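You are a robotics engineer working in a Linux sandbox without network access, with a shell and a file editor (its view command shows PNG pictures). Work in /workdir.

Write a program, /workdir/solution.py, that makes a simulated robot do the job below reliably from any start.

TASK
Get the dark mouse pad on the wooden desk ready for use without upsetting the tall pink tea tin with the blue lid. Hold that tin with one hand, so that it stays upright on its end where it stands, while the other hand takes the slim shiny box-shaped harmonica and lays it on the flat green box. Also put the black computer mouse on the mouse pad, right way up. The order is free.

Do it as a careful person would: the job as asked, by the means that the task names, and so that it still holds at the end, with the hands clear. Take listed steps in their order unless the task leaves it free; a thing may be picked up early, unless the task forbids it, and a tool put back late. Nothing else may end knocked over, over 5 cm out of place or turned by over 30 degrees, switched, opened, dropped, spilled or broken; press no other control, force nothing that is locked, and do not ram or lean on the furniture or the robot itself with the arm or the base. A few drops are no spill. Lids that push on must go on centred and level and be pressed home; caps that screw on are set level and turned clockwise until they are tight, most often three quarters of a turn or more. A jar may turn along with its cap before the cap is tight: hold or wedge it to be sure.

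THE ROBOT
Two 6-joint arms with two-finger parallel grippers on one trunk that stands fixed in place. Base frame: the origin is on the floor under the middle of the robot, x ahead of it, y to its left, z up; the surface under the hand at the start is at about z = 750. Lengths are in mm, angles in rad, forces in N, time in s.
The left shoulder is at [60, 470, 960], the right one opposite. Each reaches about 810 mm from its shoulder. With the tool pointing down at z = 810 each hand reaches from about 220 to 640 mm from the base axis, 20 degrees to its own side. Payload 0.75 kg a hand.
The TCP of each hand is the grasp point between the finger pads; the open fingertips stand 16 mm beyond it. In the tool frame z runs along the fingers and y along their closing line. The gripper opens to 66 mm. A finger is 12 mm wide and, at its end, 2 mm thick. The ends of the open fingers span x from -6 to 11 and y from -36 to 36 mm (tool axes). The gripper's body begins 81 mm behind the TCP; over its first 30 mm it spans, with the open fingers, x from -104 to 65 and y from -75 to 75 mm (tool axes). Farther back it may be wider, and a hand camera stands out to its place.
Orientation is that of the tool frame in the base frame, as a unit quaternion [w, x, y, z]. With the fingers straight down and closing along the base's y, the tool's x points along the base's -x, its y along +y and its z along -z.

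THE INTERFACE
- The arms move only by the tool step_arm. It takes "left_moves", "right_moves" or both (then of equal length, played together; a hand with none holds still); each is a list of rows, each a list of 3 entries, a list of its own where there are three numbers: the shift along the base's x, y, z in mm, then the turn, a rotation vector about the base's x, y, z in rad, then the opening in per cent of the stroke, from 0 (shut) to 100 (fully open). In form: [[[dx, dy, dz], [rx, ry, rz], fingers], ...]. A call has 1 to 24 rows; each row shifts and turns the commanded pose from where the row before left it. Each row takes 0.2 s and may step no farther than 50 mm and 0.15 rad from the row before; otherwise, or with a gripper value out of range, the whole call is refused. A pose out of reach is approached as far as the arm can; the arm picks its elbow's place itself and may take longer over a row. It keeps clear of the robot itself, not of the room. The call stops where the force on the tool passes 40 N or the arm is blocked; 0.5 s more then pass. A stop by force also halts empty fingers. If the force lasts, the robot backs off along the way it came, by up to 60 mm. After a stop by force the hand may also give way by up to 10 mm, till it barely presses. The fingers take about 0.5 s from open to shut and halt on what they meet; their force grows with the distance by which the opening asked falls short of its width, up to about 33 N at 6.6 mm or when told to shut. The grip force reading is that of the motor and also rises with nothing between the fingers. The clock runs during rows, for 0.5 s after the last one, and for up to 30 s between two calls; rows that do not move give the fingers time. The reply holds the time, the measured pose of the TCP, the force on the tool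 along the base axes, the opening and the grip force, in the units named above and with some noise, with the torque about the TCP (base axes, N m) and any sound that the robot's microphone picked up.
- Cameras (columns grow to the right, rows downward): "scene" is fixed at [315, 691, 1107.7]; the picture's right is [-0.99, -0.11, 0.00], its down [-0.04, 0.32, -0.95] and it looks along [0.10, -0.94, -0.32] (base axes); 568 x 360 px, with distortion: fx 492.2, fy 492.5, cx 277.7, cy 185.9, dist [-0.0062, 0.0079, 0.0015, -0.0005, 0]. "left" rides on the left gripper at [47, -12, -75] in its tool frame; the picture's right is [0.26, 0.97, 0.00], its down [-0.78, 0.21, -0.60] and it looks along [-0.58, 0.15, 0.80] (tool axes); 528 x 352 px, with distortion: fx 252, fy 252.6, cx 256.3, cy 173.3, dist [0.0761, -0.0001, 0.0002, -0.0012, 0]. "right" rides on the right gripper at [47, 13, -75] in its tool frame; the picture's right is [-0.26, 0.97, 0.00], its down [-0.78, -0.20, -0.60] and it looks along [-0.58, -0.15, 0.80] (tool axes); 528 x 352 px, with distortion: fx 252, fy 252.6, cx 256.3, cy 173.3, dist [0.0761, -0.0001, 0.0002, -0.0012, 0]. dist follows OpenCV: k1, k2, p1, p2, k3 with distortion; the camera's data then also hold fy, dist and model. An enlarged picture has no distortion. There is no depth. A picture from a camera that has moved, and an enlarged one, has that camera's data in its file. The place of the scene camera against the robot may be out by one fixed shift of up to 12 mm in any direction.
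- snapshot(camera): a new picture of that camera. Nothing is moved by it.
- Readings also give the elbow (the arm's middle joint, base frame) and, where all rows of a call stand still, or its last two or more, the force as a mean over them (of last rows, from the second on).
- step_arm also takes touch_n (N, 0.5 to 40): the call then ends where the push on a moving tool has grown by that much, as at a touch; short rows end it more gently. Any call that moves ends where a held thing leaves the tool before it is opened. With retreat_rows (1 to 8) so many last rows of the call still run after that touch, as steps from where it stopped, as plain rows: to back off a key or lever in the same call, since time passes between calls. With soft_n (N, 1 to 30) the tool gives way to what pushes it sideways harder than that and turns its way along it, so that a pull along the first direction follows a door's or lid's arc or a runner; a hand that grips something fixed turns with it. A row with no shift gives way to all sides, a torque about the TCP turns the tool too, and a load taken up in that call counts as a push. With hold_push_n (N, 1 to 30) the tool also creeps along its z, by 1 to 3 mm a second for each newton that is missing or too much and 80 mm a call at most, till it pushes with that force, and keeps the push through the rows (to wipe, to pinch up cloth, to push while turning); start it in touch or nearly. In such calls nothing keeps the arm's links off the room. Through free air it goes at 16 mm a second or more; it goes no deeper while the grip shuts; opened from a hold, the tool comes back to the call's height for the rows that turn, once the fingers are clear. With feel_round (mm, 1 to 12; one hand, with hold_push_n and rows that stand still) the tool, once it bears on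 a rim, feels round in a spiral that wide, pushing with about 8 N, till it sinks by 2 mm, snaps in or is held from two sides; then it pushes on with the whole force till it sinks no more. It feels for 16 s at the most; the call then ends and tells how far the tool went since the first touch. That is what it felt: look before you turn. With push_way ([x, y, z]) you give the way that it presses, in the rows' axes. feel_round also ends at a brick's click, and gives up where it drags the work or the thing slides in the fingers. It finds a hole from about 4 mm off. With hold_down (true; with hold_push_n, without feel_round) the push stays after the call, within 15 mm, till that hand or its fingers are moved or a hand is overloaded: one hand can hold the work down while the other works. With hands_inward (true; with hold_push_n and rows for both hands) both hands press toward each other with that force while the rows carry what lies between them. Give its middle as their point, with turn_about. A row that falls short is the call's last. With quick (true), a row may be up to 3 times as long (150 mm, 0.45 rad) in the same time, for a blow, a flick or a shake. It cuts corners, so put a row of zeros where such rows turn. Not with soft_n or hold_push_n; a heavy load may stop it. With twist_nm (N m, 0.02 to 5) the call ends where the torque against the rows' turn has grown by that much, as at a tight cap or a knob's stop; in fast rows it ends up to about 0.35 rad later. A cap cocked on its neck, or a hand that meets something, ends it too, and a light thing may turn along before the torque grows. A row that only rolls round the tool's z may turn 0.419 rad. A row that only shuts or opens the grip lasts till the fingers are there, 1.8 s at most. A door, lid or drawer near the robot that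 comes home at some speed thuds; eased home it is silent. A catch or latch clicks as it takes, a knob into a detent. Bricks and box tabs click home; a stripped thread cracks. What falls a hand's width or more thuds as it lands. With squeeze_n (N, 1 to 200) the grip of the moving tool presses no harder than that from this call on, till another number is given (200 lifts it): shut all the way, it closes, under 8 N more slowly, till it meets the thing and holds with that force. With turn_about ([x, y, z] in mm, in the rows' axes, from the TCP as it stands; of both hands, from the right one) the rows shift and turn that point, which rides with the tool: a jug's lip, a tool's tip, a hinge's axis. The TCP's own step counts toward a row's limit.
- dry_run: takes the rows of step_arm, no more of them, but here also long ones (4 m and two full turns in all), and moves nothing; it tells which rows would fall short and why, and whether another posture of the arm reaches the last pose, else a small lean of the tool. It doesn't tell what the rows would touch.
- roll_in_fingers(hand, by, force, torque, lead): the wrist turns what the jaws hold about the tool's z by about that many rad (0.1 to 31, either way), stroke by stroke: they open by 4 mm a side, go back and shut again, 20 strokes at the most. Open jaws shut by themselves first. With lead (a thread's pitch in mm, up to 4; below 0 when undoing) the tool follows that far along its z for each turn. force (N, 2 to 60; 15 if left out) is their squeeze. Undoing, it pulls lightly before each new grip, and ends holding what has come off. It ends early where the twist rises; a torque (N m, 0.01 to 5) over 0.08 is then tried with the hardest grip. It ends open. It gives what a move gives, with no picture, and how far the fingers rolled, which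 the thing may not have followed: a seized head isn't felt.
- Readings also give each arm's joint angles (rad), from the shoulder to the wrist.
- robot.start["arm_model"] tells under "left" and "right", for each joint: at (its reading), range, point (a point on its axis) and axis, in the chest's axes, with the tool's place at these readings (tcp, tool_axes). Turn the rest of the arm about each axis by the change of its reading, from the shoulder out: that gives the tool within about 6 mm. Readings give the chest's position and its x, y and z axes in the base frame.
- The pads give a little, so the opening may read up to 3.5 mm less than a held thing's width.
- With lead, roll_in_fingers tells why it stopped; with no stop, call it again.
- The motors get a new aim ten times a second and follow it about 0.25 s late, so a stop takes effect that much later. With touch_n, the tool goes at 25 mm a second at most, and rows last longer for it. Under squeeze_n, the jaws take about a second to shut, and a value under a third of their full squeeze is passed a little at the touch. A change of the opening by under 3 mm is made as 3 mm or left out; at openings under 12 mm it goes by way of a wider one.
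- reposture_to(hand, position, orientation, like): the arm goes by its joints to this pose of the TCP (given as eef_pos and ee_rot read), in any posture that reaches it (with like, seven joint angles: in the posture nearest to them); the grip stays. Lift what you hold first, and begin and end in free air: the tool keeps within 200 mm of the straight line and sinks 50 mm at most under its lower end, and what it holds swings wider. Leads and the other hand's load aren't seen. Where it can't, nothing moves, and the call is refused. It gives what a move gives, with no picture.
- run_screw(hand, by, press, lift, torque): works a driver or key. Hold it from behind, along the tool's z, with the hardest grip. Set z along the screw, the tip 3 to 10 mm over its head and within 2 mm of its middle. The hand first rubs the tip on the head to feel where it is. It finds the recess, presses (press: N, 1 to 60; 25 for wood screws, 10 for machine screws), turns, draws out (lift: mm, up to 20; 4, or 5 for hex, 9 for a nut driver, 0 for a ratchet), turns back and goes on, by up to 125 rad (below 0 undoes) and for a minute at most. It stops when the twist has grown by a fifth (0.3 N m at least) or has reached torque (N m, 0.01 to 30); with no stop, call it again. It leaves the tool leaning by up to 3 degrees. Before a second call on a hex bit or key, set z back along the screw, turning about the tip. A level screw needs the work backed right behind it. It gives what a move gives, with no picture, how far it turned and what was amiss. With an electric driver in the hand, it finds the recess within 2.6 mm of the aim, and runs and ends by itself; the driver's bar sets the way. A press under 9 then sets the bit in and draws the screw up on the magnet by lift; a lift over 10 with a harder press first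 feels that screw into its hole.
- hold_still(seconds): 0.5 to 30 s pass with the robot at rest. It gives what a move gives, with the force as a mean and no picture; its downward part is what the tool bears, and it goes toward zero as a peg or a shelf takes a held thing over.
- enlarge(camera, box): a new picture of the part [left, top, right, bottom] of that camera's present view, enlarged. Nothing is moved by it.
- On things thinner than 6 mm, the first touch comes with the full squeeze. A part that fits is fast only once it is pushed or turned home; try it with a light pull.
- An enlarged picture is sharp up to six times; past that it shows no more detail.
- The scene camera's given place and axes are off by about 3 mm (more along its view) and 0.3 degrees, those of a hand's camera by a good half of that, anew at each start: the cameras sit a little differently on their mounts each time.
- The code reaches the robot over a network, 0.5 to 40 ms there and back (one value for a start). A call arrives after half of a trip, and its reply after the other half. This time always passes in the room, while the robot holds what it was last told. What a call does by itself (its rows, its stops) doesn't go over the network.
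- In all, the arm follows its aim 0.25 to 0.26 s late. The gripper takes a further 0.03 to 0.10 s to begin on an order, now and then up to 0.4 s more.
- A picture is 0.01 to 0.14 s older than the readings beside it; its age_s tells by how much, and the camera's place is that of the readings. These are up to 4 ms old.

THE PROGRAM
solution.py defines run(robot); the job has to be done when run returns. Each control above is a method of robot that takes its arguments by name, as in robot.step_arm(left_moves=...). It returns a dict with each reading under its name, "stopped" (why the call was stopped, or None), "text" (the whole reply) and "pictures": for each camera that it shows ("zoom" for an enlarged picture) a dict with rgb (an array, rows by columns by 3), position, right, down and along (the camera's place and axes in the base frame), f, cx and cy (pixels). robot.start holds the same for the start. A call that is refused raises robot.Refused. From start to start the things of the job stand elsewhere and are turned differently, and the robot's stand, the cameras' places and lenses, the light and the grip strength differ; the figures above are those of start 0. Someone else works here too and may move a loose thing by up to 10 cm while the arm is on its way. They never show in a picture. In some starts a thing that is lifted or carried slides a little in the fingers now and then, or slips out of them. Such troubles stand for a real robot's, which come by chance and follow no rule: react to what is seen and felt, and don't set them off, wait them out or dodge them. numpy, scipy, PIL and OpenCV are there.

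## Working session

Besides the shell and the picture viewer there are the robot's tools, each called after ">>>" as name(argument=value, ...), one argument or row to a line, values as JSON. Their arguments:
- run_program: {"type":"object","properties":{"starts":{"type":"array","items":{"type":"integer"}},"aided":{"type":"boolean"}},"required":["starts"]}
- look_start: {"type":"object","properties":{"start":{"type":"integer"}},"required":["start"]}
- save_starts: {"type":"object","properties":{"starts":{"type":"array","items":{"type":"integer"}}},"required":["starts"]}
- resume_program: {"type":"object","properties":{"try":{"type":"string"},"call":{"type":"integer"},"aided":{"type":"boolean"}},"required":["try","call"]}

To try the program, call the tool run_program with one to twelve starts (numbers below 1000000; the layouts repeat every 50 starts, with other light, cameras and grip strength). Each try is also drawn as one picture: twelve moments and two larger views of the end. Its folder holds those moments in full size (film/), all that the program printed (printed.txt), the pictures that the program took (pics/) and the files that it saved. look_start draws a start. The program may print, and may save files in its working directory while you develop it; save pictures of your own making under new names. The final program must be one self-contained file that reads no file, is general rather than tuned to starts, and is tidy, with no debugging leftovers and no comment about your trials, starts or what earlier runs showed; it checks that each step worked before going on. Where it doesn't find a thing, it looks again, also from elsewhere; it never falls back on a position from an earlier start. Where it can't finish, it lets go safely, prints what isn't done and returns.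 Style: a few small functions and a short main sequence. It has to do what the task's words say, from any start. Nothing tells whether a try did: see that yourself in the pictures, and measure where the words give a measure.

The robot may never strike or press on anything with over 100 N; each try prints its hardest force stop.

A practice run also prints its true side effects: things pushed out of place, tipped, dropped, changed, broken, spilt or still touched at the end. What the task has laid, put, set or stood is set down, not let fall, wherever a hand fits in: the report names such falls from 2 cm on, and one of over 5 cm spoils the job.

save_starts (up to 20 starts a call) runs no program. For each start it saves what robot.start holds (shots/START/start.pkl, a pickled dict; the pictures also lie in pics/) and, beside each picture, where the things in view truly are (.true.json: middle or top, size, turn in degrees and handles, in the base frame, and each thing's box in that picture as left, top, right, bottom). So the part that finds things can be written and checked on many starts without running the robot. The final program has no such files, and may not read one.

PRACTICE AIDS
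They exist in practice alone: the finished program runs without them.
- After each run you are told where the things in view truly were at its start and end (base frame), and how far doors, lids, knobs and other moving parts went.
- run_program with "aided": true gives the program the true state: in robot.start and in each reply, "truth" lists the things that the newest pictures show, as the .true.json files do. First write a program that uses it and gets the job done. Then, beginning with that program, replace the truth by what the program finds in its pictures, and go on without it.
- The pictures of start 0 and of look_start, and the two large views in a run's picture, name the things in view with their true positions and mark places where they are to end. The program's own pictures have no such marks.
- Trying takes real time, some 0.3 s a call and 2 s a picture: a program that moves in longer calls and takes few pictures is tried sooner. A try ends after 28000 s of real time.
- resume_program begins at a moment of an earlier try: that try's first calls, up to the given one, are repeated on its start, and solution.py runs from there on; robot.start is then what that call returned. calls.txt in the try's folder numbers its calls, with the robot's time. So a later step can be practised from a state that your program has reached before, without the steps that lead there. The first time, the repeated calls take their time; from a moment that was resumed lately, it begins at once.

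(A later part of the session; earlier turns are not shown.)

>>> run_program(
  starts=[371958,321577,606924,774267,445991,577768,520525,924509,591789,553184],
)

```text
start 371958: the program ran to its end; ended at 295 s after 108 calls; force stops 0; side effects: none; picture: runs/053_start371958/film.png
truly, at the start (base frame, mm): tea tin middle [413.0, 70.0, 809.0], turned 59.0 degrees; harmonica middle [449.0, -117.0, 763.0], turned -121.0 degrees; green string box middle [324.0, -245.0, 755.0], turned -165.0 degrees; wireless mouse middle [544.0, -247.0, 769.0], turned 25.0 degrees; mouse pad top [505.0, -9.0, 753.0], turned -90.0 degrees; lid middle [413.0, 70.0, 860.0], turned 59.0 degrees; foam windscreen middle [294.0, 192.0, 981.0], turned 136.0 degrees; microphone middle [287.0, 187.0, 949.0], turned to -0.0 degrees (shut -25.0, open 25.0); microphone plug middle [269.0, 173.0, 866.0], turned -90.0 degrees; microphone cable middle [295.0, 196.0, 868.0]; boom head middle [339.0, 247.0, 903.0], turned to -0.0 degrees (shut -45.0, open 12.0); computer glass door middle [492.0, -357.0, 958.0], turned to 0.0 degrees (shut 0.0, open 42.0); toy robot middle [363.0, -381.0, 820.0], turned -140.0 degrees; forward arrow key middle [484.0, 167.0, 778.0], slid to -0.0 (shut 0.0, open 4.0); end key middle [503.0, 167.0, 780.0], slid to -0.0 (shut 0.0, open 4.0); down arrow key middle [484.0, 187.0, 778.0], slid to -0.0 (shut 0.0, open 4.0)
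truly, at the end (base frame, mm): tea tin middle [409.0, 64.0, 809.0], turned 60.0 degrees; harmonica middle [323.0, -248.0, 772.0], turned 151.0 degrees; green string box middle [320.0, -251.0, 755.0], turned -165.0 degrees; wireless mouse middle [532.0, -59.0, 772.0], turned 85.0 degrees; mouse pad top [504.0, -12.0, 753.0], turned -90.0 degrees; boom upper arm middle [468.0, 380.0, 965.0], turned to 0.0 degrees (shut -12.0, open 45.0); furry clip microphone middle [517.0, 430.0, 1009.0], turned -90.0 degrees; boom upper link middle [483.0, 396.0, 945.0], turned to 0.0 degrees (shut -12.0, open 45.0); toy robot middle [363.0, -381.0, 820.0], turned -140.0 degrees; boom head middle [339.0, 247.0, 903.0], turned to -0.0 degrees (shut -45.0, open 12.0); foam windscreen middle [294.0, 192.0, 981.0], turned 136.0 degrees; computer glass door middle [492.0, -357.0, 958.0], turned to 0.0 degrees (shut 0.0, open 42.0); microphone middle [287.0, 187.0, 949.0], turned to -0.0 degrees (shut -25.0, open 25.0); green string box flap middle [320.0, -251.0, 761.0], turned to -0.0 degrees (shut 0.0, open 150.0); upper case fan middle [405.0, -560.0, 986.0], turned to 0.0 degrees (shut 0.0, open 360.0); microphone cable middle [295.0, 196.0, 868.0]
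truly, parts that move: microphone turns from -25 (shut) to 25 (open) degrees: -0 at the start, -0 to -0 on the way, -0 at the end; boom head turns from -45 (shut) to 12 (open) degrees: -0 at the start, -0 to -0 on the way, -0 at the end; computer glass door turns from 0 (shut) to 42 (open) degrees: 0 at the start, 0 to 0 on the way, 0 at the end; forward arrow key slides from 0 (shut) to 4 (open) mm: -0 at the start, -0 to -0 on the way, -0 at the end; end key slides from 0 (shut) to 4 (open) mm: -0 at the start, -0 to -0 on the way, -0 at the end; down arrow key slides from 0 (shut) to 4 (open) mm: -0 at the start, -0 to -0 on the way, -0 at the end; up arrow key slides from 0 (shut) to 4 (open) mm: -0 at the start, -0 to -0 on the way, -0 at the end; boom upper arm turns from -12 (shut) to 45 (open) degrees: 0 at the start, 0 to 0 on the way, 0 at the end

start 321577: the program ran to its end; ended at 516 s after 153 calls; force stops 0; side effects: none; picture: runs/053_start321577/film.png
truly, at the start (base frame, mm): tea tin middle [424.0, 47.0, 809.0], turned -27.0 degrees; harmonica middle [560.0, 56.0, 763.0], turned -4.0 degrees; green string box middle [338.0, -143.0, 755.0], turned -83.0 degrees; wireless mouse middle [516.0, -125.0, 769.0], turned -77.0 degrees; mouse pad top [505.0, 91.0, 753.0], turned -90.0 degrees; foam windscreen middle [294.0, 292.0, 981.0], turned 136.0 degrees; microphone middle [287.0, 287.0, 949.0], turned to -0.0 degrees (shut -25.0, open 25.0); lid middle [424.0, 47.0, 860.0], turned -27.0 degrees; microphone plug middle [269.0, 273.0, 866.0], turned -90.0 degrees; computer glass door middle [487.0, -254.0, 958.0], turned to 0.0 degrees (shut 0.0, open 42.0); microphone cable middle [295.0, 296.0, 868.0]; boom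 head middle [339.0, 347.0, 903.0], turned to -0.0 degrees (shut -45.0, open 12.0); toy robot middle [358.0, -281.0, 820.0], turned -139.0 degrees; upper case fan middle [404.0, -459.0, 986.0], turned to 0.4 degrees (shut 0.0, open 360.0); green string box flap middle [337.0, -143.0, 761.0], turned to -0.0 degrees (shut 0.0, open 150.0); forward arrow key middle [484.0, 267.0, 778.0], slid to -0.0 (shut 0.0, open 4.0)
truly, at the end (base frame, mm): tea tin middle [434.0, 47.0, 809.0], turned -27.0 degrees; harmonica middle [332.0, -152.0, 772.0], turned -132.0 degrees; green string box middle [338.0, -143.0, 755.0], turned -83.0 degrees; wireless mouse middle [571.0, -29.0, 772.0], turned -88.0 degrees; mouse pad top [508.0, 91.0, 753.0], turned -90.0 degrees; foam windscreen middle [294.0, 292.0, 981.0], turned 136.0 degrees; microphone middle [287.0, 287.0, 949.0], turned to -0.0 degrees (shut -25.0, open 25.0); boom head middle [339.0, 347.0, 903.0], turned to -0.0 degrees (shut -45.0, open 12.0); boom upper arm middle [468.0, 480.0, 965.0], turned to 0.0 degrees (shut -12.0, open 45.0); upper case fan middle [404.0, -459.0, 986.0], turned to 0.4 degrees (shut 0.0, open 360.0); furry clip microphone middle [517.0, 530.0, 1009.0], turned -90.0 degrees; boom upper link middle [483.0, 496.0, 945.0], turned to 0.0 degrees (shut -12.0, open 45.0); microphone cable middle [295.0, 296.0, 868.0]; toy robot middle [358.0, -281.0, 820.0], turned -139.0 degrees; microphone plug middle [269.0, 273.0, 866.0], turned -90.0 degrees; lower case fan middle [404.0, -459.0, 864.0], turned to 0.4 degrees (shut 0.0, open 360.0)
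truly, parts that move: microphone turns from -25 (shut) to 25 (open) degrees: -0 at the start, -0 to -0 on the way, -0 at the end; computer glass door turns from 0 (shut) to 42 (open) degrees: 0 at the start, 0 to 0 on the way, 0 at the end; boom head turns from -45 (shut) to 12 (open) degrees: -0 at the start, -0 to -0 on the way, -0 at the end; upper case fan turns from 0 (shut) to 360 (open) degrees: 0.4 at the start, 0.4 to 0.4 on the way, 0.4 at the end; green string box flap turns from 0 (shut) to 150 (open) degrees: -0 at the start, -0 to -0 on the way, -0 at the end; forward arrow key slides from 0 (shut) to 4 (open) mm: -0 at the start, -0 to -0 on the way, -0 at the end; end key slides from 0 (shut) to 4 (open) mm: -0 at the start, -0 to -0 on the way, -0 at the end; down arrow key slides from 0 (shut) to 4 (open) mm: -0 at the start, -0 to -0 on the way, -0 at the end

start 606924: the program ran to its end; ended at 325 s after 117 calls; force stops 0; side effects: none; picture: runs/053_start606924/film.png
truly, at the start (base frame, mm): tea tin middle [558.0, 147.0, 809.0], turned 108.0 degrees; harmonica middle [542.0, 32.0, 763.0], turned -13.0 degrees; green string box middle [324.0, -177.0, 755.0], turned -170.0 degrees; wireless mouse middle [534.0, -153.0, 769.0], turned 80.0 degrees; mouse pad top [505.0, 91.0, 753.0], turned -90.0 degrees; computer glass door middle [492.0, -257.0, 958.0], turned to 0.0 degrees (shut 0.0, open 42.0); mobile phone middle [336.0, 730.0, 754.0], turned -78.0 degrees; furry clip microphone middle [517.0, 530.0, 1009.0], turned -90.0 degrees; toy robot middle [363.0, -281.0, 820.0], turned -140.0 degrees; boom upper link middle [483.0, 496.0, 945.0], turned to 0.0 degrees (shut -12.0, open 45.0); boom upper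 arm middle [468.0, 480.0, 965.0], turned to 0.0 degrees (shut -12.0, open 45.0); orange usb stick middle [324.0, 805.0, 754.0], turned -71.0 degrees; boom elbow middle [583.0, 605.0, 1004.0], turned to -0.0 degrees (shut -35.0, open 15.0); tuner power button middle [363.0, 836.0, 768.0], slid to -0.0 (shut 0.0, open 2.0); string winder head middle [445.0, 764.0, 757.0], turned to 0.0 degrees (shut 0.0, open 360.0); green string box flap middle [324.0, -176.0, 761.0], turned to -0.0 degrees (shut 0.0, open 150.0)
truly, at the end (base frame, mm): tea tin middle [560.0, 144.0, 809.0], turned 109.0 degrees; harmonica middle [328.0, -179.0, 772.0], turned -36.0 degrees; green string box middle [324.0, -177.0, 755.0], turned -170.0 degrees; wireless mouse middle [491.0, 40.0, 772.0], turned 104.0 degrees; mouse pad top [506.0, 90.0, 753.0], turned -90.0 degrees; foam windscreen middle [294.0, 292.0, 981.0], turned 136.0 degrees; boom head middle [339.0, 347.0, 903.0], turned to -0.0 degrees (shut -45.0, open 12.0); microphone middle [287.0, 287.0, 949.0], turned to -0.0 degrees (shut -25.0, open 25.0); boom upper arm middle [468.0, 480.0, 965.0], turned to 0.0 degrees (shut -12.0, open 45.0); furry clip microphone middle [517.0, 530.0, 1009.0], turned -90.0 degrees; boom upper link middle [483.0, 496.0, 945.0], turned to 0.0 degrees (shut -12.0, open 45.0); upper case fan middle [405.0, -460.0, 986.0], turned to 0.0 degrees (shut 0.0, open 360.0); microphone cable middle [295.0, 296.0, 868.0]; microphone plug middle [269.0, 273.0, 866.0], turned -90.0 degrees; toy robot middle [363.0, -281.0, 820.0], turned -140.0 degrees; computer glass door middle [492.0, -257.0, 958.0], turned to 0.0 degrees (shut 0.0, open 42.0)
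truly, parts that move: computer glass door turns from 0 (shut) to 42 (open) degrees: 0 at the start, 0 to 0 on the way, 0 at the end; boom upper link turns from -12 (shut) to 45 (open) degrees: 0 at the start, 0 to 0 on the way, 0 at the end; boom upper arm turns from -12 (shut) to 45 (open) degrees: 0 at the start, 0 to 0 on the way, 0 at the end; boom elbow turns from -35 (shut) to 15 (open) degrees: -0 at the start, -0 to -0 on the way, -0 at the end; tuner power button slides from 0 (shut) to 2 (open) mm: -0 at the start, -0 to -0 on the way, -0 at the end; string winder head turns from 0 (shut) to 360 (open) degrees: 0 at the start, 0 to 0 on the way, 0 at the end; green string box flap turns from 0 (shut) to 150 (open) degrees: -0 at the start, -0 to -0 on the way, -0 at the end; menu key slides from 0 (shut) to 4 (open) mm: -0 at the start, -0 to -0 on the way, -0 at the end

start 774267: the program ran to its end; ended at 444 s after 145 calls; force stops 0; side effects: none; picture: runs/053_start774267/film.png
truly, at the start (base frame, mm): tea tin middle [410.0, 159.0, 809.0], turned 159.0 degrees; harmonica middle [513.0, 46.0, 763.0], turned -55.0 degrees; green string box middle [323.0, -151.0, 755.0], turned -27.0 degrees; wireless mouse middle [536.0, -144.0, 769.0], turned 16.0 degrees; mouse pad top [505.0, 91.0, 753.0], turned -90.0 degrees; foam windscreen middle [294.0, 292.0, 981.0], turned 136.0 degrees; microphone middle [287.0, 287.0, 949.0], turned to -0.0 degrees (shut -25.0, open 25.0); microphone mute button middle [257.0, 275.0, 925.0], slid to -0.0 (shut 0.0, open 2.0); lid middle [410.0, 159.0, 860.0], turned 159.0 degrees; microphone plug middle [269.0, 273.0, 866.0], turned -90.0 degrees; microphone cable middle [295.0, 296.0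, 868.0]; boom head middle [339.0, 347.0, 903.0], turned to -0.0 degrees (shut -45.0, open 12.0); computer glass door middle [492.0, -257.0, 958.0], turned to 0.0 degrees (shut 0.0, open 42.0); toy robot middle [363.0, -281.0, 820.0], turned -140.0 degrees; green string box flap middle [323.0, -152.0, 761.0], turned to -0.0 degrees (shut 0.0, open 150.0); forward arrow key middle [484.0, 267.0, 778.0], slid to -0.0 (shut 0.0, open 4.0)
truly, at the end (base frame, mm): tea tin middle [409.0, 153.0, 809.0], turned 160.0 degrees; harmonica middle [326.0, -150.0, 772.0], turned 23.0 degrees; green string box middle [323.0, -151.0, 755.0], turned -27.0 degrees; wireless mouse middle [505.0, 29.0, 772.0], turned 120.0 degrees; mouse pad top [505.0, 89.0, 753.0], turned -90.0 degrees; foam windscreen middle [294.0, 292.0, 981.0], turned 136.0 degrees; boom head middle [339.0, 347.0, 903.0], turned to -0.0 degrees (shut -45.0, open 12.0); microphone middle [287.0, 287.0, 949.0], turned to -0.0 degrees (shut -25.0, open 25.0); boom upper arm middle [468.0, 480.0, 965.0], turned to 0.0 degrees (shut -12.0, open 45.0); furry clip microphone middle [517.0, 530.0, 1009.0], turned -90.0 degrees; boom upper link middle [483.0, 496.0, 945.0], turned to 0.0 degrees (shut -12.0, open 45.0); upper case fan middle [405.0, -460.0, 986.0], turned to 0.0 degrees (shut 0.0, open 360.0); microphone cable middle [295.0, 296.0, 868.0]; microphone plug middle [269.0, 273.0, 866.0], turned -90.0 degrees; toy robot middle [363.0, -281.0, 820.0], turned -140.0 degrees; computer glass door middle [492.0, -257.0, 958.0], turned to 0.0 degrees (shut 0.0, open 42.0)
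truly, parts that move: microphone turns from -25 (shut) to 25 (open) degrees: -0 at the start, -0 to -0 on the way, -0 at the end; microphone mute button slides from 0 (shut) to 2 (open) mm: -0 at the start, -0 to -0 on the way, -0 at the end; boom head turns from -45 (shut) to 12 (open) degrees: -0 at the start, -0 to -0 on the way, -0 at the end; computer glass door turns from 0 (shut) to 42 (open) degrees: 0 at the start, 0 to 0 on the way, 0 at the end; green string box flap turns from 0 (shut) to 150 (open) degrees: -0 at the start, -0 to -0 on the way, -0 at the end; forward arrow key slides from 0 (shut) to 4 (open) mm: -0 at the start, -0 to -0 on the way, -0 at the end; down arrow key slides from 0 (shut) to 4 (open) mm: -0 at the start, -0 to -0 on the way, -0 at the end; end key slides from 0 (shut) to 4 (open) mm: -0 at the start, -0 to -0 on the way, -0 at the end

start 445991: the program ran to its end; ended at 301 s after 110 calls; force stops 0; side effects: none; picture: runs/053_start445991/film.png
truly, at the start (base frame, mm): tea tin middle [564.0, 109.0, 809.0], turned 100.0 degrees; harmonica middle [532.0, -2.0, 763.0], turned -123.0 degrees; green string box middle [385.0, -189.0, 755.0], turned -168.0 degrees; wireless mouse middle [551.0, -216.0, 769.0], turned -7.0 degrees; mouse pad top [555.0, 41.0, 753.0], turned -90.0 degrees; computer glass door middle [542.0, -307.0, 958.0], turned to 0.0 degrees (shut 0.0, open 42.0); mobile phone middle [386.0, 680.0, 754.0], turned -78.0 degrees; orange usb stick middle [374.0, 755.0, 754.0], turned -71.0 degrees; tuner power button middle [413.0, 786.0, 768.0], slid to -0.0 (shut 0.0, open 2.0); toy robot middle [413.0, -331.0, 820.0], turned -140.0 degrees; green string box flap middle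 [385.0, -188.0, 761.0], turned to -0.0 degrees (shut 0.0, open 150.0); string winder head middle [495.0, 714.0, 757.0], turned to 0.0 degrees (shut 0.0, open 360.0); guitar tuner middle [430.0, 820.0, 758.0], turned -98.0 degrees; mouse back button middle [522.0, -213.0, 769.0], slid to -0.0 (shut 0.0, open 1.0); mouse forward button middle [524.0, -197.0, 769.0], slid to -0.0 (shut 0.0, open 1.0); main mouse button middle [539.0, -183.0, 774.0], slid to -0.0 (shut 0.0, open 1.0)
truly, at the end (base frame, mm): tea tin middle [566.0, 102.0, 809.0], turned 101.0 degrees; harmonica middle [387.0, -190.0, 772.0], turned 146.0 degrees; green string box middle [385.0, -189.0, 755.0], turned -168.0 degrees; wireless mouse middle [518.0, -42.0, 772.0], turned 102.0 degrees; mouse pad top [556.0, 39.0, 753.0], turned -90.0 degrees; foam windscreen middle [344.0, 242.0, 981.0], turned 162.0 degrees; boom head middle [389.0, 297.0, 903.0], turned to -0.0 degrees (shut -45.0, open 12.0); microphone middle [337.0, 237.0, 949.0], turned to -0.0 degrees (shut -25.0, open 25.0); boom upper arm middle [518.0, 430.0, 965.0], turned to 0.0 degrees (shut -12.0, open 45.0); furry clip microphone middle [567.0, 480.0, 1009.0], turned -90.0 degrees; boom upper link middle [533.0, 446.0, 945.0], turned to 0.0 degrees (shut -12.0, open 45.0); microphone cable middle [345.0, 246.0, 868.0]; microphone plug middle [319.0, 223.0, 866.0], turned -90.0 degrees; toy robot middle [413.0, -331.0, 820.0], turned -140.0 degrees; mobile phone middle [386.0, 680.0, 754.0], turned -78.0 degrees; computer glass door middle [542.0, -307.0, 958.0], turned to 0.0 degrees (shut 0.0, open 42.0)
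truly, parts that move: computer glass door turns from 0 (shut) to 42 (open) degrees: 0 at the start, 0 to 0 on the way, 0 at the end; tuner power button slides from 0 (shut) to 2 (open) mm: -0 at the start, -0 to -0 on the way, -0 at the end; green string box flap turns from 0 (shut) to 150 (open) degrees: -0 at the start, -0 to -0 on the way, -0 at the end; string winder head turns from 0 (shut) to 360 (open) degrees: 0 at the start, 0 to 0 on the way, 0 at the end; mouse back button slides from 0 (shut) to 1 (open) mm: -0 at the start, -0 to -0 on the way, -0 at the end; mouse forward button slides from 0 (shut) to 1 (open) mm: -0 at the start, -0 to -0 on the way, -0 at the end; main mouse button slides from 0 (shut) to 1 (open) mm: -0 at the start, -0 to -0 on the way, -0 at the end; boom elbow turns from -35 (shut) to 15 (open) degrees: -0 at the start, -0 to -0 on the way, -0 at the end

start 577768: the program ran to its end; ended at 428 s after 143 calls; force stops 0; side effects: none; picture: runs/053_start577768/film.png
truly, at the start (base frame, mm): tea tin middle [451.0, 249.0, 809.0], turned -19.0 degrees; harmonica middle [501.0, 126.0, 763.0], turned -113.0 degrees; green string box middle [350.0, -50.0, 755.0], turned -90.0 degrees; wireless mouse middle [516.0, -44.0, 769.0], turned -32.0 degrees; mouse pad top [505.0, 191.0, 753.0], turned -90.0 degrees; lid middle [451.0, 249.0, 860.0], turned -19.0 degrees; foam windscreen middle [294.0, 392.0, 981.0], turned 136.0 degrees; microphone middle [287.0, 387.0, 949.0], turned to -0.0 degrees (shut -25.0, open 25.0); computer glass door middle [492.0, -157.0, 958.0], turned to 0.0 degrees (shut 0.0, open 42.0); microphone plug middle [269.0, 373.0, 866.0], turned -90.0 degrees; toy robot middle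 [363.0, -181.0, 820.0], turned -140.0 degrees; forward arrow key middle [484.0, 367.0, 778.0], slid to -0.0 (shut 0.0, open 4.0); green string box flap middle [349.0, -50.0, 761.0], turned to -0.0 degrees (shut 0.0, open 150.0); end key middle [503.0, 367.0, 780.0], slid to -0.0 (shut 0.0, open 4.0); down arrow key middle [484.0, 387.0, 778.0], slid to -0.0 (shut 0.0, open 4.0); page down key middle [522.0, 366.0, 782.0], slid to -0.0 (shut 0.0, open 4.0)
truly, at the end (base frame, mm): tea tin middle [449.0, 243.0, 809.0], turned -19.0 degrees; harmonica middle [350.0, -50.0, 772.0], turned 136.0 degrees; green string box middle [350.0, -51.0, 755.0], turned -90.0 degrees; wireless mouse middle [472.0, 128.0, 772.0], turned -54.0 degrees; mouse pad top [504.0, 189.0, 753.0], turned -90.0 degrees; foam windscreen middle [294.0, 392.0, 981.0], turned 136.0 degrees; microphone middle [287.0, 387.0, 949.0], turned to -0.0 degrees (shut -25.0, open 25.0); boom head middle [339.0, 447.0, 903.0], turned to -0.0 degrees (shut -45.0, open 12.0); computer power button middle [367.0, -390.0, 1134.0], slid to -0.0 (shut 0.0, open 2.0); microphone cable middle [295.0, 396.0, 868.0]; microphone plug middle [269.0, 373.0, 866.0], turned -90.0 degrees; upper case fan middle [405.0, -360.0, 986.0], turned to 0.0 degrees (shut 0.0, open 360.0); boom upper arm middle [468.0, 580.0, 965.0], turned to 0.0 degrees (shut -12.0, open 45.0); boom upper link middle [483.0, 596.0, 945.0], turned to 0.0 degrees (shut -12.0, open 45.0); furry clip microphone middle [517.0, 630.0, 1009.0], turned -90.0 degrees; lower case fan middle [405.0, -360.0, 864.0], turned to 0.0 degrees (shut 0.0, open 360.0)
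truly, parts that move: microphone turns from -25 (shut) to 25 (open) degrees: -0 at the start, -0 to -0 on the way, -0 at the end; computer glass door turns from 0 (shut) to 42 (open) degrees: 0 at the start, 0 to 0 on the way, 0 at the end; forward arrow key slides from 0 (shut) to 4 (open) mm: -0 at the start, -0 to -0 on the way, -0 at the end; green string box flap turns from 0 (shut) to 150 (open) degrees: -0 at the start, -0 to -0 on the way, -0 at the end; end key slides from 0 (shut) to 4 (open) mm: -0 at the start, -0 to -0 on the way, -0 at the end; down arrow key slides from 0 (shut) to 4 (open) mm: -0 at the start, -0 to -0 on the way, -0 at the end; page down key slides from 0 (shut) to 4 (open) mm: -0 at the start, -0 to -0 on the way, -0 at the end; up arrow key slides from 0 (shut) to 4 (open) mm: -0 at the start, -0 to -0 on the way, -0 at the end

start 520525: the simulator could not run this start; take another

start 924509: the simulator could not run this start; take another

start 591789: the program ran to its end; ended at 384 s after 133 calls; force stops 0; side effects: none; picture: runs/053_start591789/film.png
truly, at the start (base frame, mm): tea tin middle [521.0, 92.0, 809.0], turned -172.0 degrees; harmonica middle [397.0, -5.0, 763.0], turned 67.0 degrees; green string box middle [375.0, -150.0, 755.0], turned 11.0 degrees; wireless mouse middle [528.0, -183.0, 769.0], turned -61.0 degrees; computer glass door middle [492.0, -257.0, 958.0], turned to 0.0 degrees (shut 0.0, open 42.0); toy robot middle [363.0, -281.0, 820.0], turned -140.0 degrees; furry clip microphone middle [517.0, 530.0, 1009.0], turned -90.0 degrees; boom elbow middle [583.0, 605.0, 1004.0], turned to -0.0 degrees (shut -35.0, open 15.0); green string box flap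 middle [375.0, -151.0, 761.0], turned to -0.0 degrees (shut 0.0, open 150.0); boom upper arm middle [468.0, 480.0, 965.0], turned to 0.0 degrees (shut -12.0, open 45.0); boom upper link middle [483.0, 496.0, 945.0], turned to 0.0 degrees (shut -12.0, open 45.0); mobile phone middle [336.0, 730.0, 754.0], turned -78.0 degrees; tuner power button middle [363.0, 836.0, 768.0], slid to -0.0 (shut 0.0, open 2.0); orange usb stick middle [324.0, 805.0, 754.0], turned -71.0 degrees; string winder head middle [445.0, 764.0, 757.0], turned to 0.0 degrees (shut 0.0, open 360.0); mouse back button middle [513.0, -158.0, 769.0], slid to -0.0 (shut 0.0, open 1.0)
truly, at the end (base frame, mm): tea tin middle [522.0, 85.0, 809.0], turned -172.0 degrees; harmonica middle [376.0, -151.0, 772.0], turned -122.0 degrees; green string box middle [375.0, -150.0, 755.0], turned 11.0 degrees; wireless mouse middle [478.0, -11.0, 772.0], turned -87.0 degrees; mouse pad top [507.0, 89.0, 753.0], turned -90.0 degrees; foam windscreen middle [294.0, 292.0, 981.0], turned 136.0 degrees; boom head middle [339.0, 347.0, 903.0], turned to -0.0 degrees (shut -45.0, open 12.0); microphone middle [287.0, 287.0, 949.0], turned to -0.0 degrees (shut -25.0, open 25.0); boom upper arm middle [468.0, 480.0, 965.0], turned to 0.0 degrees (shut -12.0, open 45.0); furry clip microphone middle [517.0, 530.0, 1009.0], turned -90.0 degrees; boom upper link middle [483.0, 496.0, 945.0], turned to 0.0 degrees (shut -12.0, open 45.0); upper case fan middle [405.0, -460.0, 986.0], turned to 0.0 degrees (shut 0.0, open 360.0); microphone cable middle [295.0, 296.0, 868.0]; microphone plug middle [269.0, 273.0, 866.0], turned -90.0 degrees; toy robot middle [363.0, -281.0, 820.0], turned -140.0 degrees; computer glass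 door middle [492.0, -257.0, 958.0], turned to 0.0 degrees (shut 0.0, open 42.0)
truly, parts that move: computer glass door turns from 0 (shut) to 42 (open) degrees: 0 at the start, 0 to 0 on the way, 0 at the end; boom elbow turns from -35 (shut) to 15 (open) degrees: -0 at the start, -0 to -0 on the way, -0 at the end; green string box flap turns from 0 (shut) to 150 (open) degrees: -0 at the start, -0 to -0 on the way, -0 at the end; boom upper arm turns from -12 (shut) to 45 (open) degrees: 0 at the start, 0 to 0 on the way, 0 at the end; boom upper link turns from -12 (shut) to 45 (open) degrees: 0 at the start, 0 to 0 on the way, 0 at the end; tuner power button slides from 0 (shut) to 2 (open) mm: -0 at the start, -0 to -0 on the way, -0 at the end; string winder head turns from 0 (shut) to 360 (open) degrees: 0 at the start, 0 to 0 on the way, 0 at the end; mouse back button slides from 0 (shut) to 1 (open) mm: -0 at the start, -0 to -0 on the way, -0 at the end

start 553184: the program ran to its end; ended at 617 s after 214 calls; force stops 0; side effects: none; picture: runs/053_start553184/film.png
truly, at the start (base frame, mm): tea tin middle [569.0, 217.0, 809.0], turned -109.0 degrees; harmonica middle [446.0, 116.0, 763.0], turned 24.0 degrees; green string box middle [391.0, -112.0, 755.0], turned 145.0 degrees; wireless mouse middle [565.0, -114.0, 769.0], turned 172.0 degrees; mouse pad top [505.0, 141.0, 753.0], turned -90.0 degrees; computer glass door middle [492.0, -207.0, 958.0], turned to 0.0 degrees (shut 0.0, open 42.0); mobile phone middle [336.0, 780.0, 754.0], turned -78.0 degrees; toy robot middle [363.0, -231.0, 820.0], turned -140.0 degrees; orange usb stick middle [324.0, 855.0, 754.0], turned -71.0 degrees; furry clip microphone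 middle [517.0, 580.0, 1009.0], turned -90.0 degrees; tuner power button middle [363.0, 886.0, 768.0], slid to -0.0 (shut 0.0, open 2.0); boom upper arm middle [468.0, 530.0, 965.0], turned to 0.0 degrees (shut -12.0, open 45.0); boom upper link middle [483.0, 546.0, 945.0], turned to 0.0 degrees (shut -12.0, open 45.0); green string box flap middle [391.0, -111.0, 761.0], turned to -0.0 degrees (shut 0.0, open 150.0); string winder head middle [445.0, 814.0, 757.0], turned to 0.0 degrees (shut 0.0, open 360.0); boom elbow middle [583.0, 655.0, 1004.0], turned to -0.0 degrees (shut -35.0, open 15.0)
truly, at the end (base frame, mm): tea tin middle [573.0, 216.0, 809.0], turned -109.0 degrees; harmonica middle [391.0, -117.0, 772.0], turned -81.0 degrees; green string box middle [391.0, -112.0, 755.0], turned 145.0 degrees; wireless mouse middle [483.0, 89.0, 772.0], turned -64.0 degrees; mouse pad top [506.0, 141.0, 753.0], turned -90.0 degrees; foam windscreen middle [294.0, 342.0, 981.0], turned 136.0 degrees; microphone middle [287.0, 337.0, 949.0], turned to -0.0 degrees (shut -25.0, open 25.0); boom head middle [339.0, 397.0, 903.0], turned to -0.0 degrees (shut -45.0, open 12.0); boom upper arm middle [468.0, 530.0, 965.0], turned to 0.0 degrees (shut -12.0, open 45.0); microphone cable middle [295.0, 346.0, 868.0]; upper case fan middle [405.0, -410.0, 986.0], turned to 0.0 degrees (shut 0.0, open 360.0); microphone plug middle [269.0, 323.0, 866.0], turned -90.0 degrees; boom upper link middle [483.0, 546.0, 945.0], turned to 0.0 degrees (shut -12.0, open 45.0); furry clip microphone middle [517.0, 580.0, 1009.0], turned -90.0 degrees; lower case fan middle [405.0, -410.0, 864.0], turned to 0.0 degrees (shut 0.0, open 360.0); toy robot middle [363.0, -231.0, 820.0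], turned -140.0 degrees
truly, parts that move: computer glass door turns from 0 (shut) to 42 (open) degrees: 0 at the start, 0 to 0 on the way, 0 at the end; tuner power button slides from 0 (shut) to 2 (open) mm: -0 at the start, -0 to -0 on the way, -0 at the end; boom upper arm turns from -12 (shut) to 45 (open) degrees: 0 at the start, 0 to 0 on the way, 0 at the end; boom upper link turns from -12 (shut) to 45 (open) degrees: 0 at the start, 0 to 0 on the way, 0 at the end; green string box flap turns from 0 (shut) to 150 (open) degrees: -0 at the start, -0 to -0 on the way, -0 at the end; string winder head turns from 0 (shut) to 360 (open) degrees: 0 at the start, 0 to 0 on the way, 0 at the end; boom elbow turns from -35 (shut) to 15 (open) degrees: -0 at the start, -0 to -0 on the way, -0 at the end; microphone turns from -25 (shut) to 25 (open) degrees: -0 at the start, -0 to -0 on the way, -0 at the end
```

```bash
cd /workdir/runs; for d in 053_*; do echo "== $d: printed: $(cat $d/printed.txt 2>/dev/null | head -5)"; done; ls 053_start371958; sed -n 1,6p 053_start371958/calls.txt | cut -c1-260; grep -ciE "click|thud|left the tool|stopped" 053_*/calls.txt
```

```text
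== 053_start321577: printed: 
== 053_start371958: printed: 
== 053_start445991: printed: 
== 053_start553184: printed: 
== 053_start577768: printed: 
== 053_start591789: printed: 
== 053_start606924: printed: 
== 053_start774267: printed: 
calls.txt
film
film.png
pics
printed.txt
solution.py
1 3.5 s step_arm
2 3.6 s snapshot
3 6.1 s step_arm
4 6.1 s snapshot
5 8.9 s step_arm
6 8.9 s snapshot
053_start321577/calls.txt:0
053_start371958/calls.txt:0
053_start445991/calls.txt:0
053_start553184/calls.txt:0
053_start577768/calls.txt:0
053_start591789/calls.txt:0
053_start606924/calls.txt:0
053_start774267/calls.txt:0
```

View /workdir/runs/053_start371958/film.png

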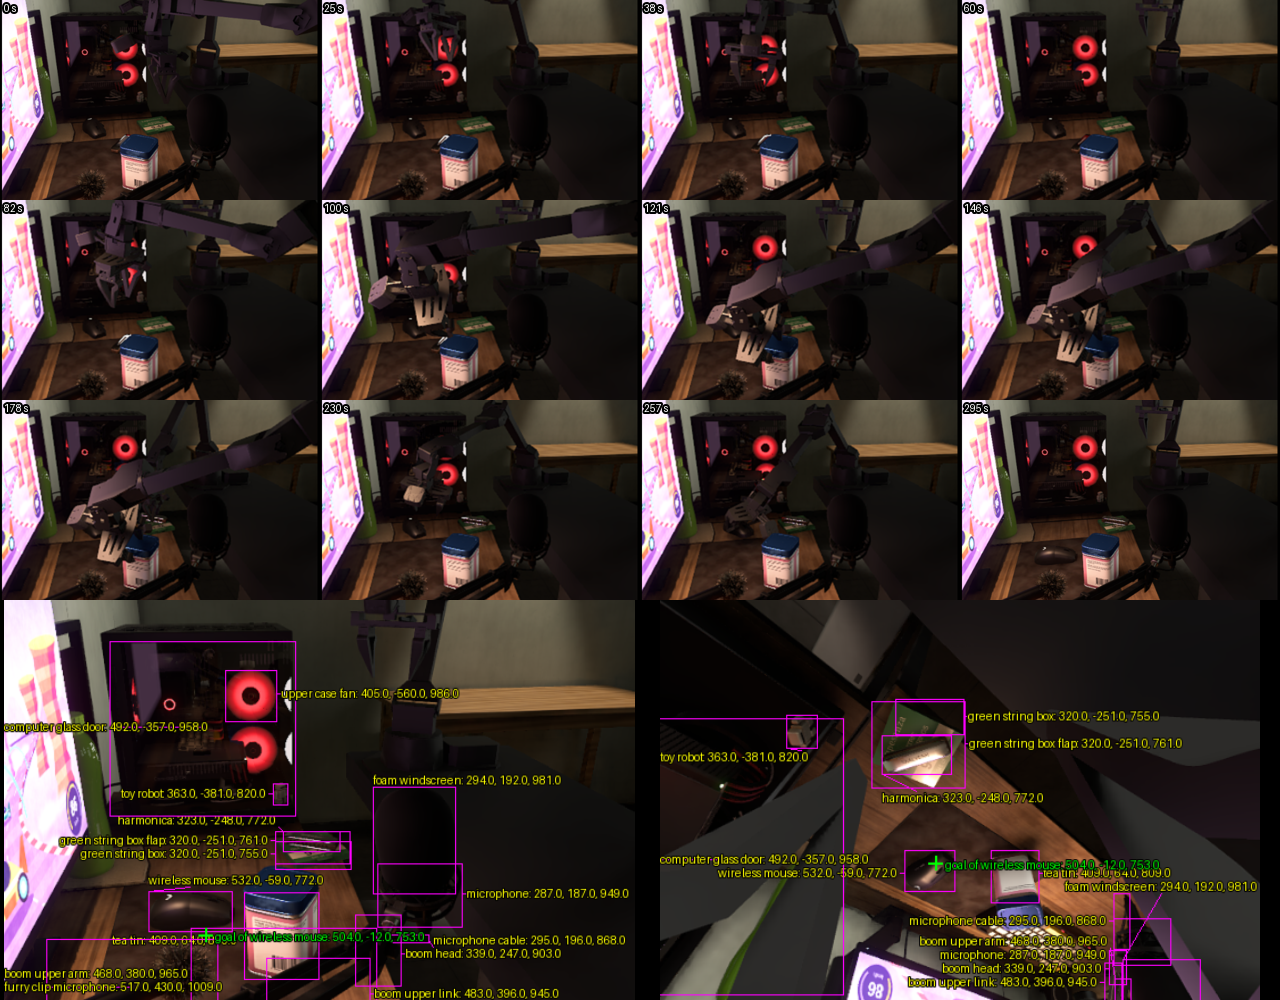

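>>> run_program(
  starts=[458870,75628,408305,681992],
)

```text
start 458870: the program ran to its end; ended at 404 s after 146 calls; force stops 0; side effects: none; picture: runs/054_start458870/film.png
truly, at the start (base frame, mm): tea tin middle [561.0, 175.0, 809.0], turned 63.0 degrees; harmonica middle [569.0, 28.0, 763.0], turned 130.0 degrees; green string box middle [391.0, -159.0, 755.0], turned -143.0 degrees; wireless mouse middle [622.0, -150.0, 769.0], turned 177.0 degrees; mouse pad top [555.0, 91.0, 753.0], turned -90.0 degrees; mobile phone middle [386.0, 730.0, 754.0], turned -78.0 degrees; orange usb stick middle [374.0, 805.0, 754.0], turned -71.0 degrees; computer glass door middle [542.0, -257.0, 958.0], turned to 0.0 degrees (shut 0.0, open 42.0); toy robot middle [413.0, -281.0, 820.0], turned -140.0 degrees; string winder head middle [495.0, 764.0, 757.0], turned to 0.0 degrees (shut 0.0, open 360.0); green string box flap middle [391.0, -158.0, 761.0], turned to -0.0 degrees (shut 0.0, open 150.0); guitar tuner middle [430.0, 870.0, 758.0], turned -98.0 degrees; furry clip microphone middle [567.0, 530.0, 1009.0], turned -90.0 degrees; boom upper arm middle [518.0, 480.0, 965.0], turned to 0.0 degrees (shut -12.0, open 45.0); boom upper link middle [533.0, 496.0, 945.0], turned to 0.0 degrees (shut -12.0, open 45.0); white guitar pick middle [378.0, 930.0, 751.0], turned -90.0 degrees
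truly, at the end (base frame, mm): tea tin middle [560.0, 169.0, 809.0], turned 64.0 degrees; harmonica middle [396.0, -153.0, 772.0], turned -5.0 degrees; green string box middle [392.0, -159.0, 755.0], turned -144.0 degrees; wireless mouse middle [528.0, 30.0, 772.0], turned -66.0 degrees; mouse pad top [555.0, 89.0, 753.0], turned -90.0 degrees; foam windscreen middle [344.0, 292.0, 981.0], turned 136.0 degrees; microphone middle [337.0, 287.0, 949.0], turned to -0.0 degrees (shut -25.0, open 25.0); boom head middle [389.0, 347.0, 903.0], turned to -0.0 degrees (shut -45.0, open 12.0); boom upper arm middle [518.0, 480.0, 965.0], turned to 0.0 degrees (shut -12.0, open 45.0); microphone cable middle [345.0, 296.0, 868.0]; microphone plug middle [319.0, 273.0, 866.0], turned -90.0 degrees; boom upper link middle [533.0, 496.0, 945.0], turned to 0.0 degrees (shut -12.0, open 45.0); furry clip microphone middle [567.0, 530.0, 1009.0], turned -90.0 degrees; toy robot middle [413.0, -281.0, 820.0], turned -140.0 degrees; lower case fan middle [455.0, -460.0, 864.0], turned to 0.0 degrees (shut 0.0, open 360.0); computer glass door middle [542.0, -257.0, 958.0], turned to 0.0 degrees (shut 0.0, open 42.0)
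truly, parts that move: computer glass door turns from 0 (shut) to 42 (open) degrees: 0 at the start, 0 to 0 on the way, 0 at the end; string winder head turns from 0 (shut) to 360 (open) degrees: 0 at the start, 0 to 0 on the way, 0 at the end; green string box flap turns from 0 (shut) to 150 (open) degrees: -0 at the start, -0 to -0 on the way, -0 at the end; boom upper arm turns from -12 (shut) to 45 (open) degrees: 0 at the start, 0 to 0 on the way, 0 at the end; boom upper link turns from -12 (shut) to 45 (open) degrees: 0 at the start, 0 to 0 on the way, 0 at the end; boom elbow turns from -35 (shut) to 15 (open) degrees: -0 at the start, -0 to -0 on the way, -0 at the end; menu key slides from 0 (shut) to 4 (open) mm: -0 at the start, -0 to -0 on the way, -0 at the end; control key slides from 0 (shut) to 4 (open) mm: -0 at the start, -0 to -0 on the way, -0 at the end

start 75628: the program ran to its end; ended at 372 s after 134 calls; force stops 0; side effects: none; picture: runs/054_start75628/film.png
truly, at the start (base frame, mm): tea tin middle [562.0, 147.0, 809.0], turned -37.0 degrees; harmonica middle [433.0, 146.0, 763.0], turned -121.0 degrees; green string box middle [365.0, -177.0, 755.0], turned -7.0 degrees; wireless mouse middle [512.0, -166.0, 769.0], turned -52.0 degrees; mouse pad top [505.0, 91.0, 753.0], turned -90.0 degrees; computer glass door middle [492.0, -257.0, 958.0], turned to 0.0 degrees (shut 0.0, open 42.0); mobile phone middle [336.0, 730.0, 754.0], turned -78.0 degrees; orange usb stick middle [324.0, 805.0, 754.0], turned -71.0 degrees; tuner power button middle [363.0, 836.0, 768.0], slid to -0.0 (shut 0.0, open 2.0); toy robot middle [363.0, -281.0, 820.0], turned -140.0 degrees; boom elbow middle [583.0, 605.0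, 1004.0], turned to -0.0 degrees (shut -35.0, open 15.0); boom upper link middle [483.0, 496.0, 945.0], turned to 0.0 degrees (shut -12.0, open 45.0); boom upper arm middle [468.0, 480.0, 965.0], turned to 0.0 degrees (shut -12.0, open 45.0); green string box flap middle [365.0, -178.0, 761.0], turned to -0.0 degrees (shut 0.0, open 150.0); string winder head middle [445.0, 764.0, 757.0], turned to 0.0 degrees (shut 0.0, open 360.0); guitar tuner middle [380.0, 870.0, 758.0], turned -98.0 degrees
truly, at the end (base frame, mm): tea tin middle [568.0, 142.0, 809.0], turned -37.0 degrees; harmonica middle [367.0, -181.0, 772.0], turned 128.0 degrees; green string box middle [365.0, -177.0, 755.0], turned -7.0 degrees; wireless mouse middle [484.0, 30.0, 772.0], turned -68.0 degrees; mouse pad top [507.0, 89.0, 753.0], turned -90.0 degrees; foam windscreen middle [294.0, 292.0, 981.0], turned 136.0 degrees; boom head middle [339.0, 347.0, 903.0], turned to -0.0 degrees (shut -45.0, open 12.0); microphone middle [287.0, 287.0, 949.0], turned to -0.0 degrees (shut -25.0, open 25.0); boom upper arm middle [468.0, 480.0, 965.0], turned to 0.0 degrees (shut -12.0, open 45.0); boom upper link middle [483.0, 496.0, 945.0], turned to 0.0 degrees (shut -12.0, open 45.0); microphone cable middle [295.0, 296.0, 868.0]; upper case fan middle [405.0, -460.0, 986.0], turned to 0.0 degrees (shut 0.0, open 360.0); microphone plug middle [269.0, 273.0, 866.0], turned -90.0 degrees; toy robot middle [363.0, -281.0, 820.0], turned -140.0 degrees; computer glass door middle [492.0, -257.0, 958.0], turned to 0.0 degrees (shut 0.0, open 42.0); lower case fan middle [405.0, -460.0, 864.0], turned to 0.0 degrees (shut 0.0, open 360.0)
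truly, parts that move: computer glass door turns from 0 (shut) to 42 (open) degrees: 0 at the start, 0 to 0 on the way, 0 at the end; tuner power button slides from 0 (shut) to 2 (open) mm: -0 at the start, -0 to -0 on the way, -0 at the end; boom elbow turns from -35 (shut) to 15 (open) degrees: -0 at the start, -0 to -0 on the way, -0 at the end; boom upper link turns from -12 (shut) to 45 (open) degrees: 0 at the start, 0 to 0 on the way, 0 at the end; boom upper arm turns from -12 (shut) to 45 (open) degrees: 0 at the start, 0 to 0 on the way, 0 at the end; green string box flap turns from 0 (shut) to 150 (open) degrees: -0 at the start, -0 to -0 on the way, -0 at the end; string winder head turns from 0 (shut) to 360 (open) degrees: 0 at the start, 0 to 0 on the way, 0 at the end; control key slides from 0 (shut) to 4 (open) mm: -0 at the start, -0 to -0 on the way, -0 at the end

start 408305: the program ran to its end; ended at 345 s after 128 calls; force stops 0; side effects: none; picture: runs/054_start408305/film.png
truly, at the start (base frame, mm): tea tin middle [490.0, 169.0, 809.0], turned -84.0 degrees; harmonica middle [431.0, 11.0, 763.0], turned -79.0 degrees; green string box middle [326.0, -186.0, 755.0], turned 177.0 degrees; wireless mouse middle [477.0, -148.0, 769.0], turned 136.0 degrees; mouse pad top [505.0, 91.0, 753.0], turned -90.0 degrees; lid middle [490.0, 169.0, 860.0], turned -84.0 degrees; foam windscreen middle [294.0, 292.0, 981.0], turned 136.0 degrees; microphone middle [287.0, 287.0, 949.0], turned to -0.0 degrees (shut -25.0, open 25.0); microphone plug middle [269.0, 273.0, 866.0], turned -90.0 degrees; microphone cable middle [295.0, 296.0, 868.0]; boom head middle [339.0, 347.0, 903.0], turned to -0.0 degrees (shut -45.0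, open 12.0); computer glass door middle [492.0, -257.0, 958.0], turned to 0.0 degrees (shut 0.0, open 42.0); forward arrow key middle [484.0, 267.0, 778.0], slid to -0.0 (shut 0.0, open 4.0); end key middle [503.0, 267.0, 780.0], slid to -0.0 (shut 0.0, open 4.0); down arrow key middle [484.0, 287.0, 778.0], slid to -0.0 (shut 0.0, open 4.0); up arrow key middle [503.0, 286.0, 780.0], slid to -0.0 (shut 0.0, open 4.0)
truly, at the end (base frame, mm): tea tin middle [492.0, 161.0, 809.0], turned -83.0 degrees; harmonica middle [328.0, -185.0, 772.0], turned 47.0 degrees; green string box middle [326.0, -186.0, 755.0], turned 177.0 degrees; wireless mouse middle [486.0, 21.0, 772.0], turned -64.0 degrees; mouse pad top [505.0, 89.0, 753.0], turned -90.0 degrees; foam windscreen middle [294.0, 292.0, 981.0], turned 136.0 degrees; microphone middle [287.0, 287.0, 949.0], turned to -0.0 degrees (shut -25.0, open 25.0); boom head middle [339.0, 347.0, 903.0], turned to -0.0 degrees (shut -45.0, open 12.0); boom upper arm middle [468.0, 480.0, 965.0], turned to 0.0 degrees (shut -12.0, open 45.0); furry clip microphone middle [517.0, 530.0, 1009.0], turned -90.0 degrees; boom upper link middle [483.0, 496.0, 945.0], turned to 0.0 degrees (shut -12.0, open 45.0); microphone cable middle [295.0, 296.0, 868.0]; microphone plug middle [269.0, 273.0, 866.0], turned -90.0 degrees; toy robot middle [363.0, -281.0, 820.0], turned -140.0 degrees; lower case fan middle [405.0, -460.0, 864.0], turned to 0.0 degrees (shut 0.0, open 360.0); computer glass door middle [492.0, -257.0, 958.0], turned to 0.0 degrees (shut 0.0, open 42.0)
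truly, parts that move: microphone turns from -25 (shut) to 25 (open) degrees: -0 at the start, -0 to -0 on the way, -0 at the end; boom head turns from -45 (shut) to 12 (open) degrees: -0 at the start, -0 to -0 on the way, -0 at the end; computer glass door turns from 0 (shut) to 42 (open) degrees: 0 at the start, 0 to 0 on the way, 0 at the end; forward arrow key slides from 0 (shut) to 4 (open) mm: -0 at the start, -0 to -0 on the way, -0 at the end; end key slides from 0 (shut) to 4 (open) mm: -0 at the start, -0 to -0 on the way, -0 at the end; down arrow key slides from 0 (shut) to 4 (open) mm: -0 at the start, -0 to -0 on the way, -0 at the end; up arrow key slides from 0 (shut) to 4 (open) mm: -0 at the start, -0 to -0 on the way, -0 at the end; page down key slides from 0 (shut) to 4 (open) mm: -0 at the start, -0 to -0 on the way, -0 at the end

start 681992: the simulator could not run this start; take another
```

>>> run_program(
  starts=[860048,690096],
)

```text
start 860048: the program ran to its end; ended at 879 s after 260 calls; force stops 0; side effects: none; picture: runs/055_start860048/film.png
truly, at the start (base frame, mm): tea tin middle [485.0, 201.0, 809.0], turned -36.0 degrees; harmonica middle [507.0, 25.0, 763.0], turned -103.0 degrees; green string box middle [444.0, -114.0, 755.0], turned -23.0 degrees; wireless mouse middle [596.0, -124.0, 769.0], turned 10.0 degrees; mouse pad top [555.0, 141.0, 753.0], turned -90.0 degrees; lid middle [485.0, 201.0, 860.0], turned -36.0 degrees; microphone middle [337.0, 337.0, 949.0], turned to -0.0 degrees (shut -25.0, open 25.0); foam windscreen middle [344.0, 342.0, 981.0], turned 136.0 degrees; microphone plug middle [319.0, 323.0, 866.0], turned -90.0 degrees; microphone cable middle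 [345.0, 346.0, 868.0]; computer glass door middle [542.0, -207.0, 958.0], turned to 0.0 degrees (shut 0.0, open 42.0); toy robot middle [413.0, -231.0, 820.0], turned -140.0 degrees; boom head middle [389.0, 397.0, 903.0], turned to -0.0 degrees (shut -45.0, open 12.0); mouse pad middle [555.0, 141.0, 751.0], turned -89.0 degrees; forward arrow key middle [534.0, 317.0, 778.0], slid to -0.0 (shut 0.0, open 4.0); upper case fan middle [455.0, -410.0, 986.0], turned to 0.0 degrees (shut 0.0, open 360.0)
truly, at the end (base frame, mm): tea tin middle [485.0, 199.0, 809.0], turned -35.0 degrees; harmonica middle [446.0, -117.0, 772.0], turned 114.0 degrees; green string box middle [444.0, -114.0, 755.0], turned -23.0 degrees; wireless mouse middle [535.0, 103.0, 772.0], turned 122.0 degrees; foam windscreen middle [344.0, 342.0, 981.0], turned 136.0 degrees; microphone middle [337.0, 337.0, 949.0], turned to -0.0 degrees (shut -25.0, open 25.0); boom head middle [389.0, 397.0, 903.0], turned to -0.0 degrees (shut -45.0, open 12.0); microphone cable middle [345.0, 346.0, 868.0]; microphone plug middle [319.0, 323.0, 866.0], turned -90.0 degrees; boom upper arm middle [518.0, 530.0, 965.0], turned to 0.0 degrees (shut -12.0, open 45.0); upper case fan middle [455.0, -410.0, 986.0], turned to -0.0 degrees (shut 0.0, open 360.0); boom upper link middle [533.0, 546.0, 945.0], turned to 0.0 degrees (shut -12.0, open 45.0); furry clip microphone middle [567.0, 580.0, 1009.0], turned -90.0 degrees; toy robot middle [413.0, -231.0, 820.0], turned -140.0 degrees; lower case fan middle [455.0, -410.0, 864.0], turned to -0.0 degrees (shut 0.0, open 360.0); computer glass door middle [542.0, -207.0, 958.0], turned to -0.0 degrees (shut 0.0, open 42.0)
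truly, parts that move: microphone turns from -25 (shut) to 25 (open) degrees: -0 at the start, -0 to -0 on the way, -0 at the end; computer glass door turns from 0 (shut) to 42 (open) degrees: 0 at the start, 0 to 0 on the way, -0 at the end; boom head turns from -45 (shut) to 12 (open) degrees: -0 at the start, -0 to -0 on the way, -0 at the end; forward arrow key slides from 0 (shut) to 4 (open) mm: -0 at the start, -0 to -0 on the way, -0 at the end; upper case fan turns from 0 (shut) to 360 (open) degrees: 0 at the start, 0 to 0 on the way, -0 at the end; end key slides from 0 (shut) to 4 (open) mm: -0 at the start, -0 to -0 on the way, -0 at the end; down arrow key slides from 0 (shut) to 4 (open) mm: -0 at the start, -0 to -0 on the way, -0 at the end; page down key slides from 0 (shut) to 4 (open) mm: -0 at the start, -0 to -0 on the way, -0 at the end

start 690096: the simulator could not run this start; take another
```

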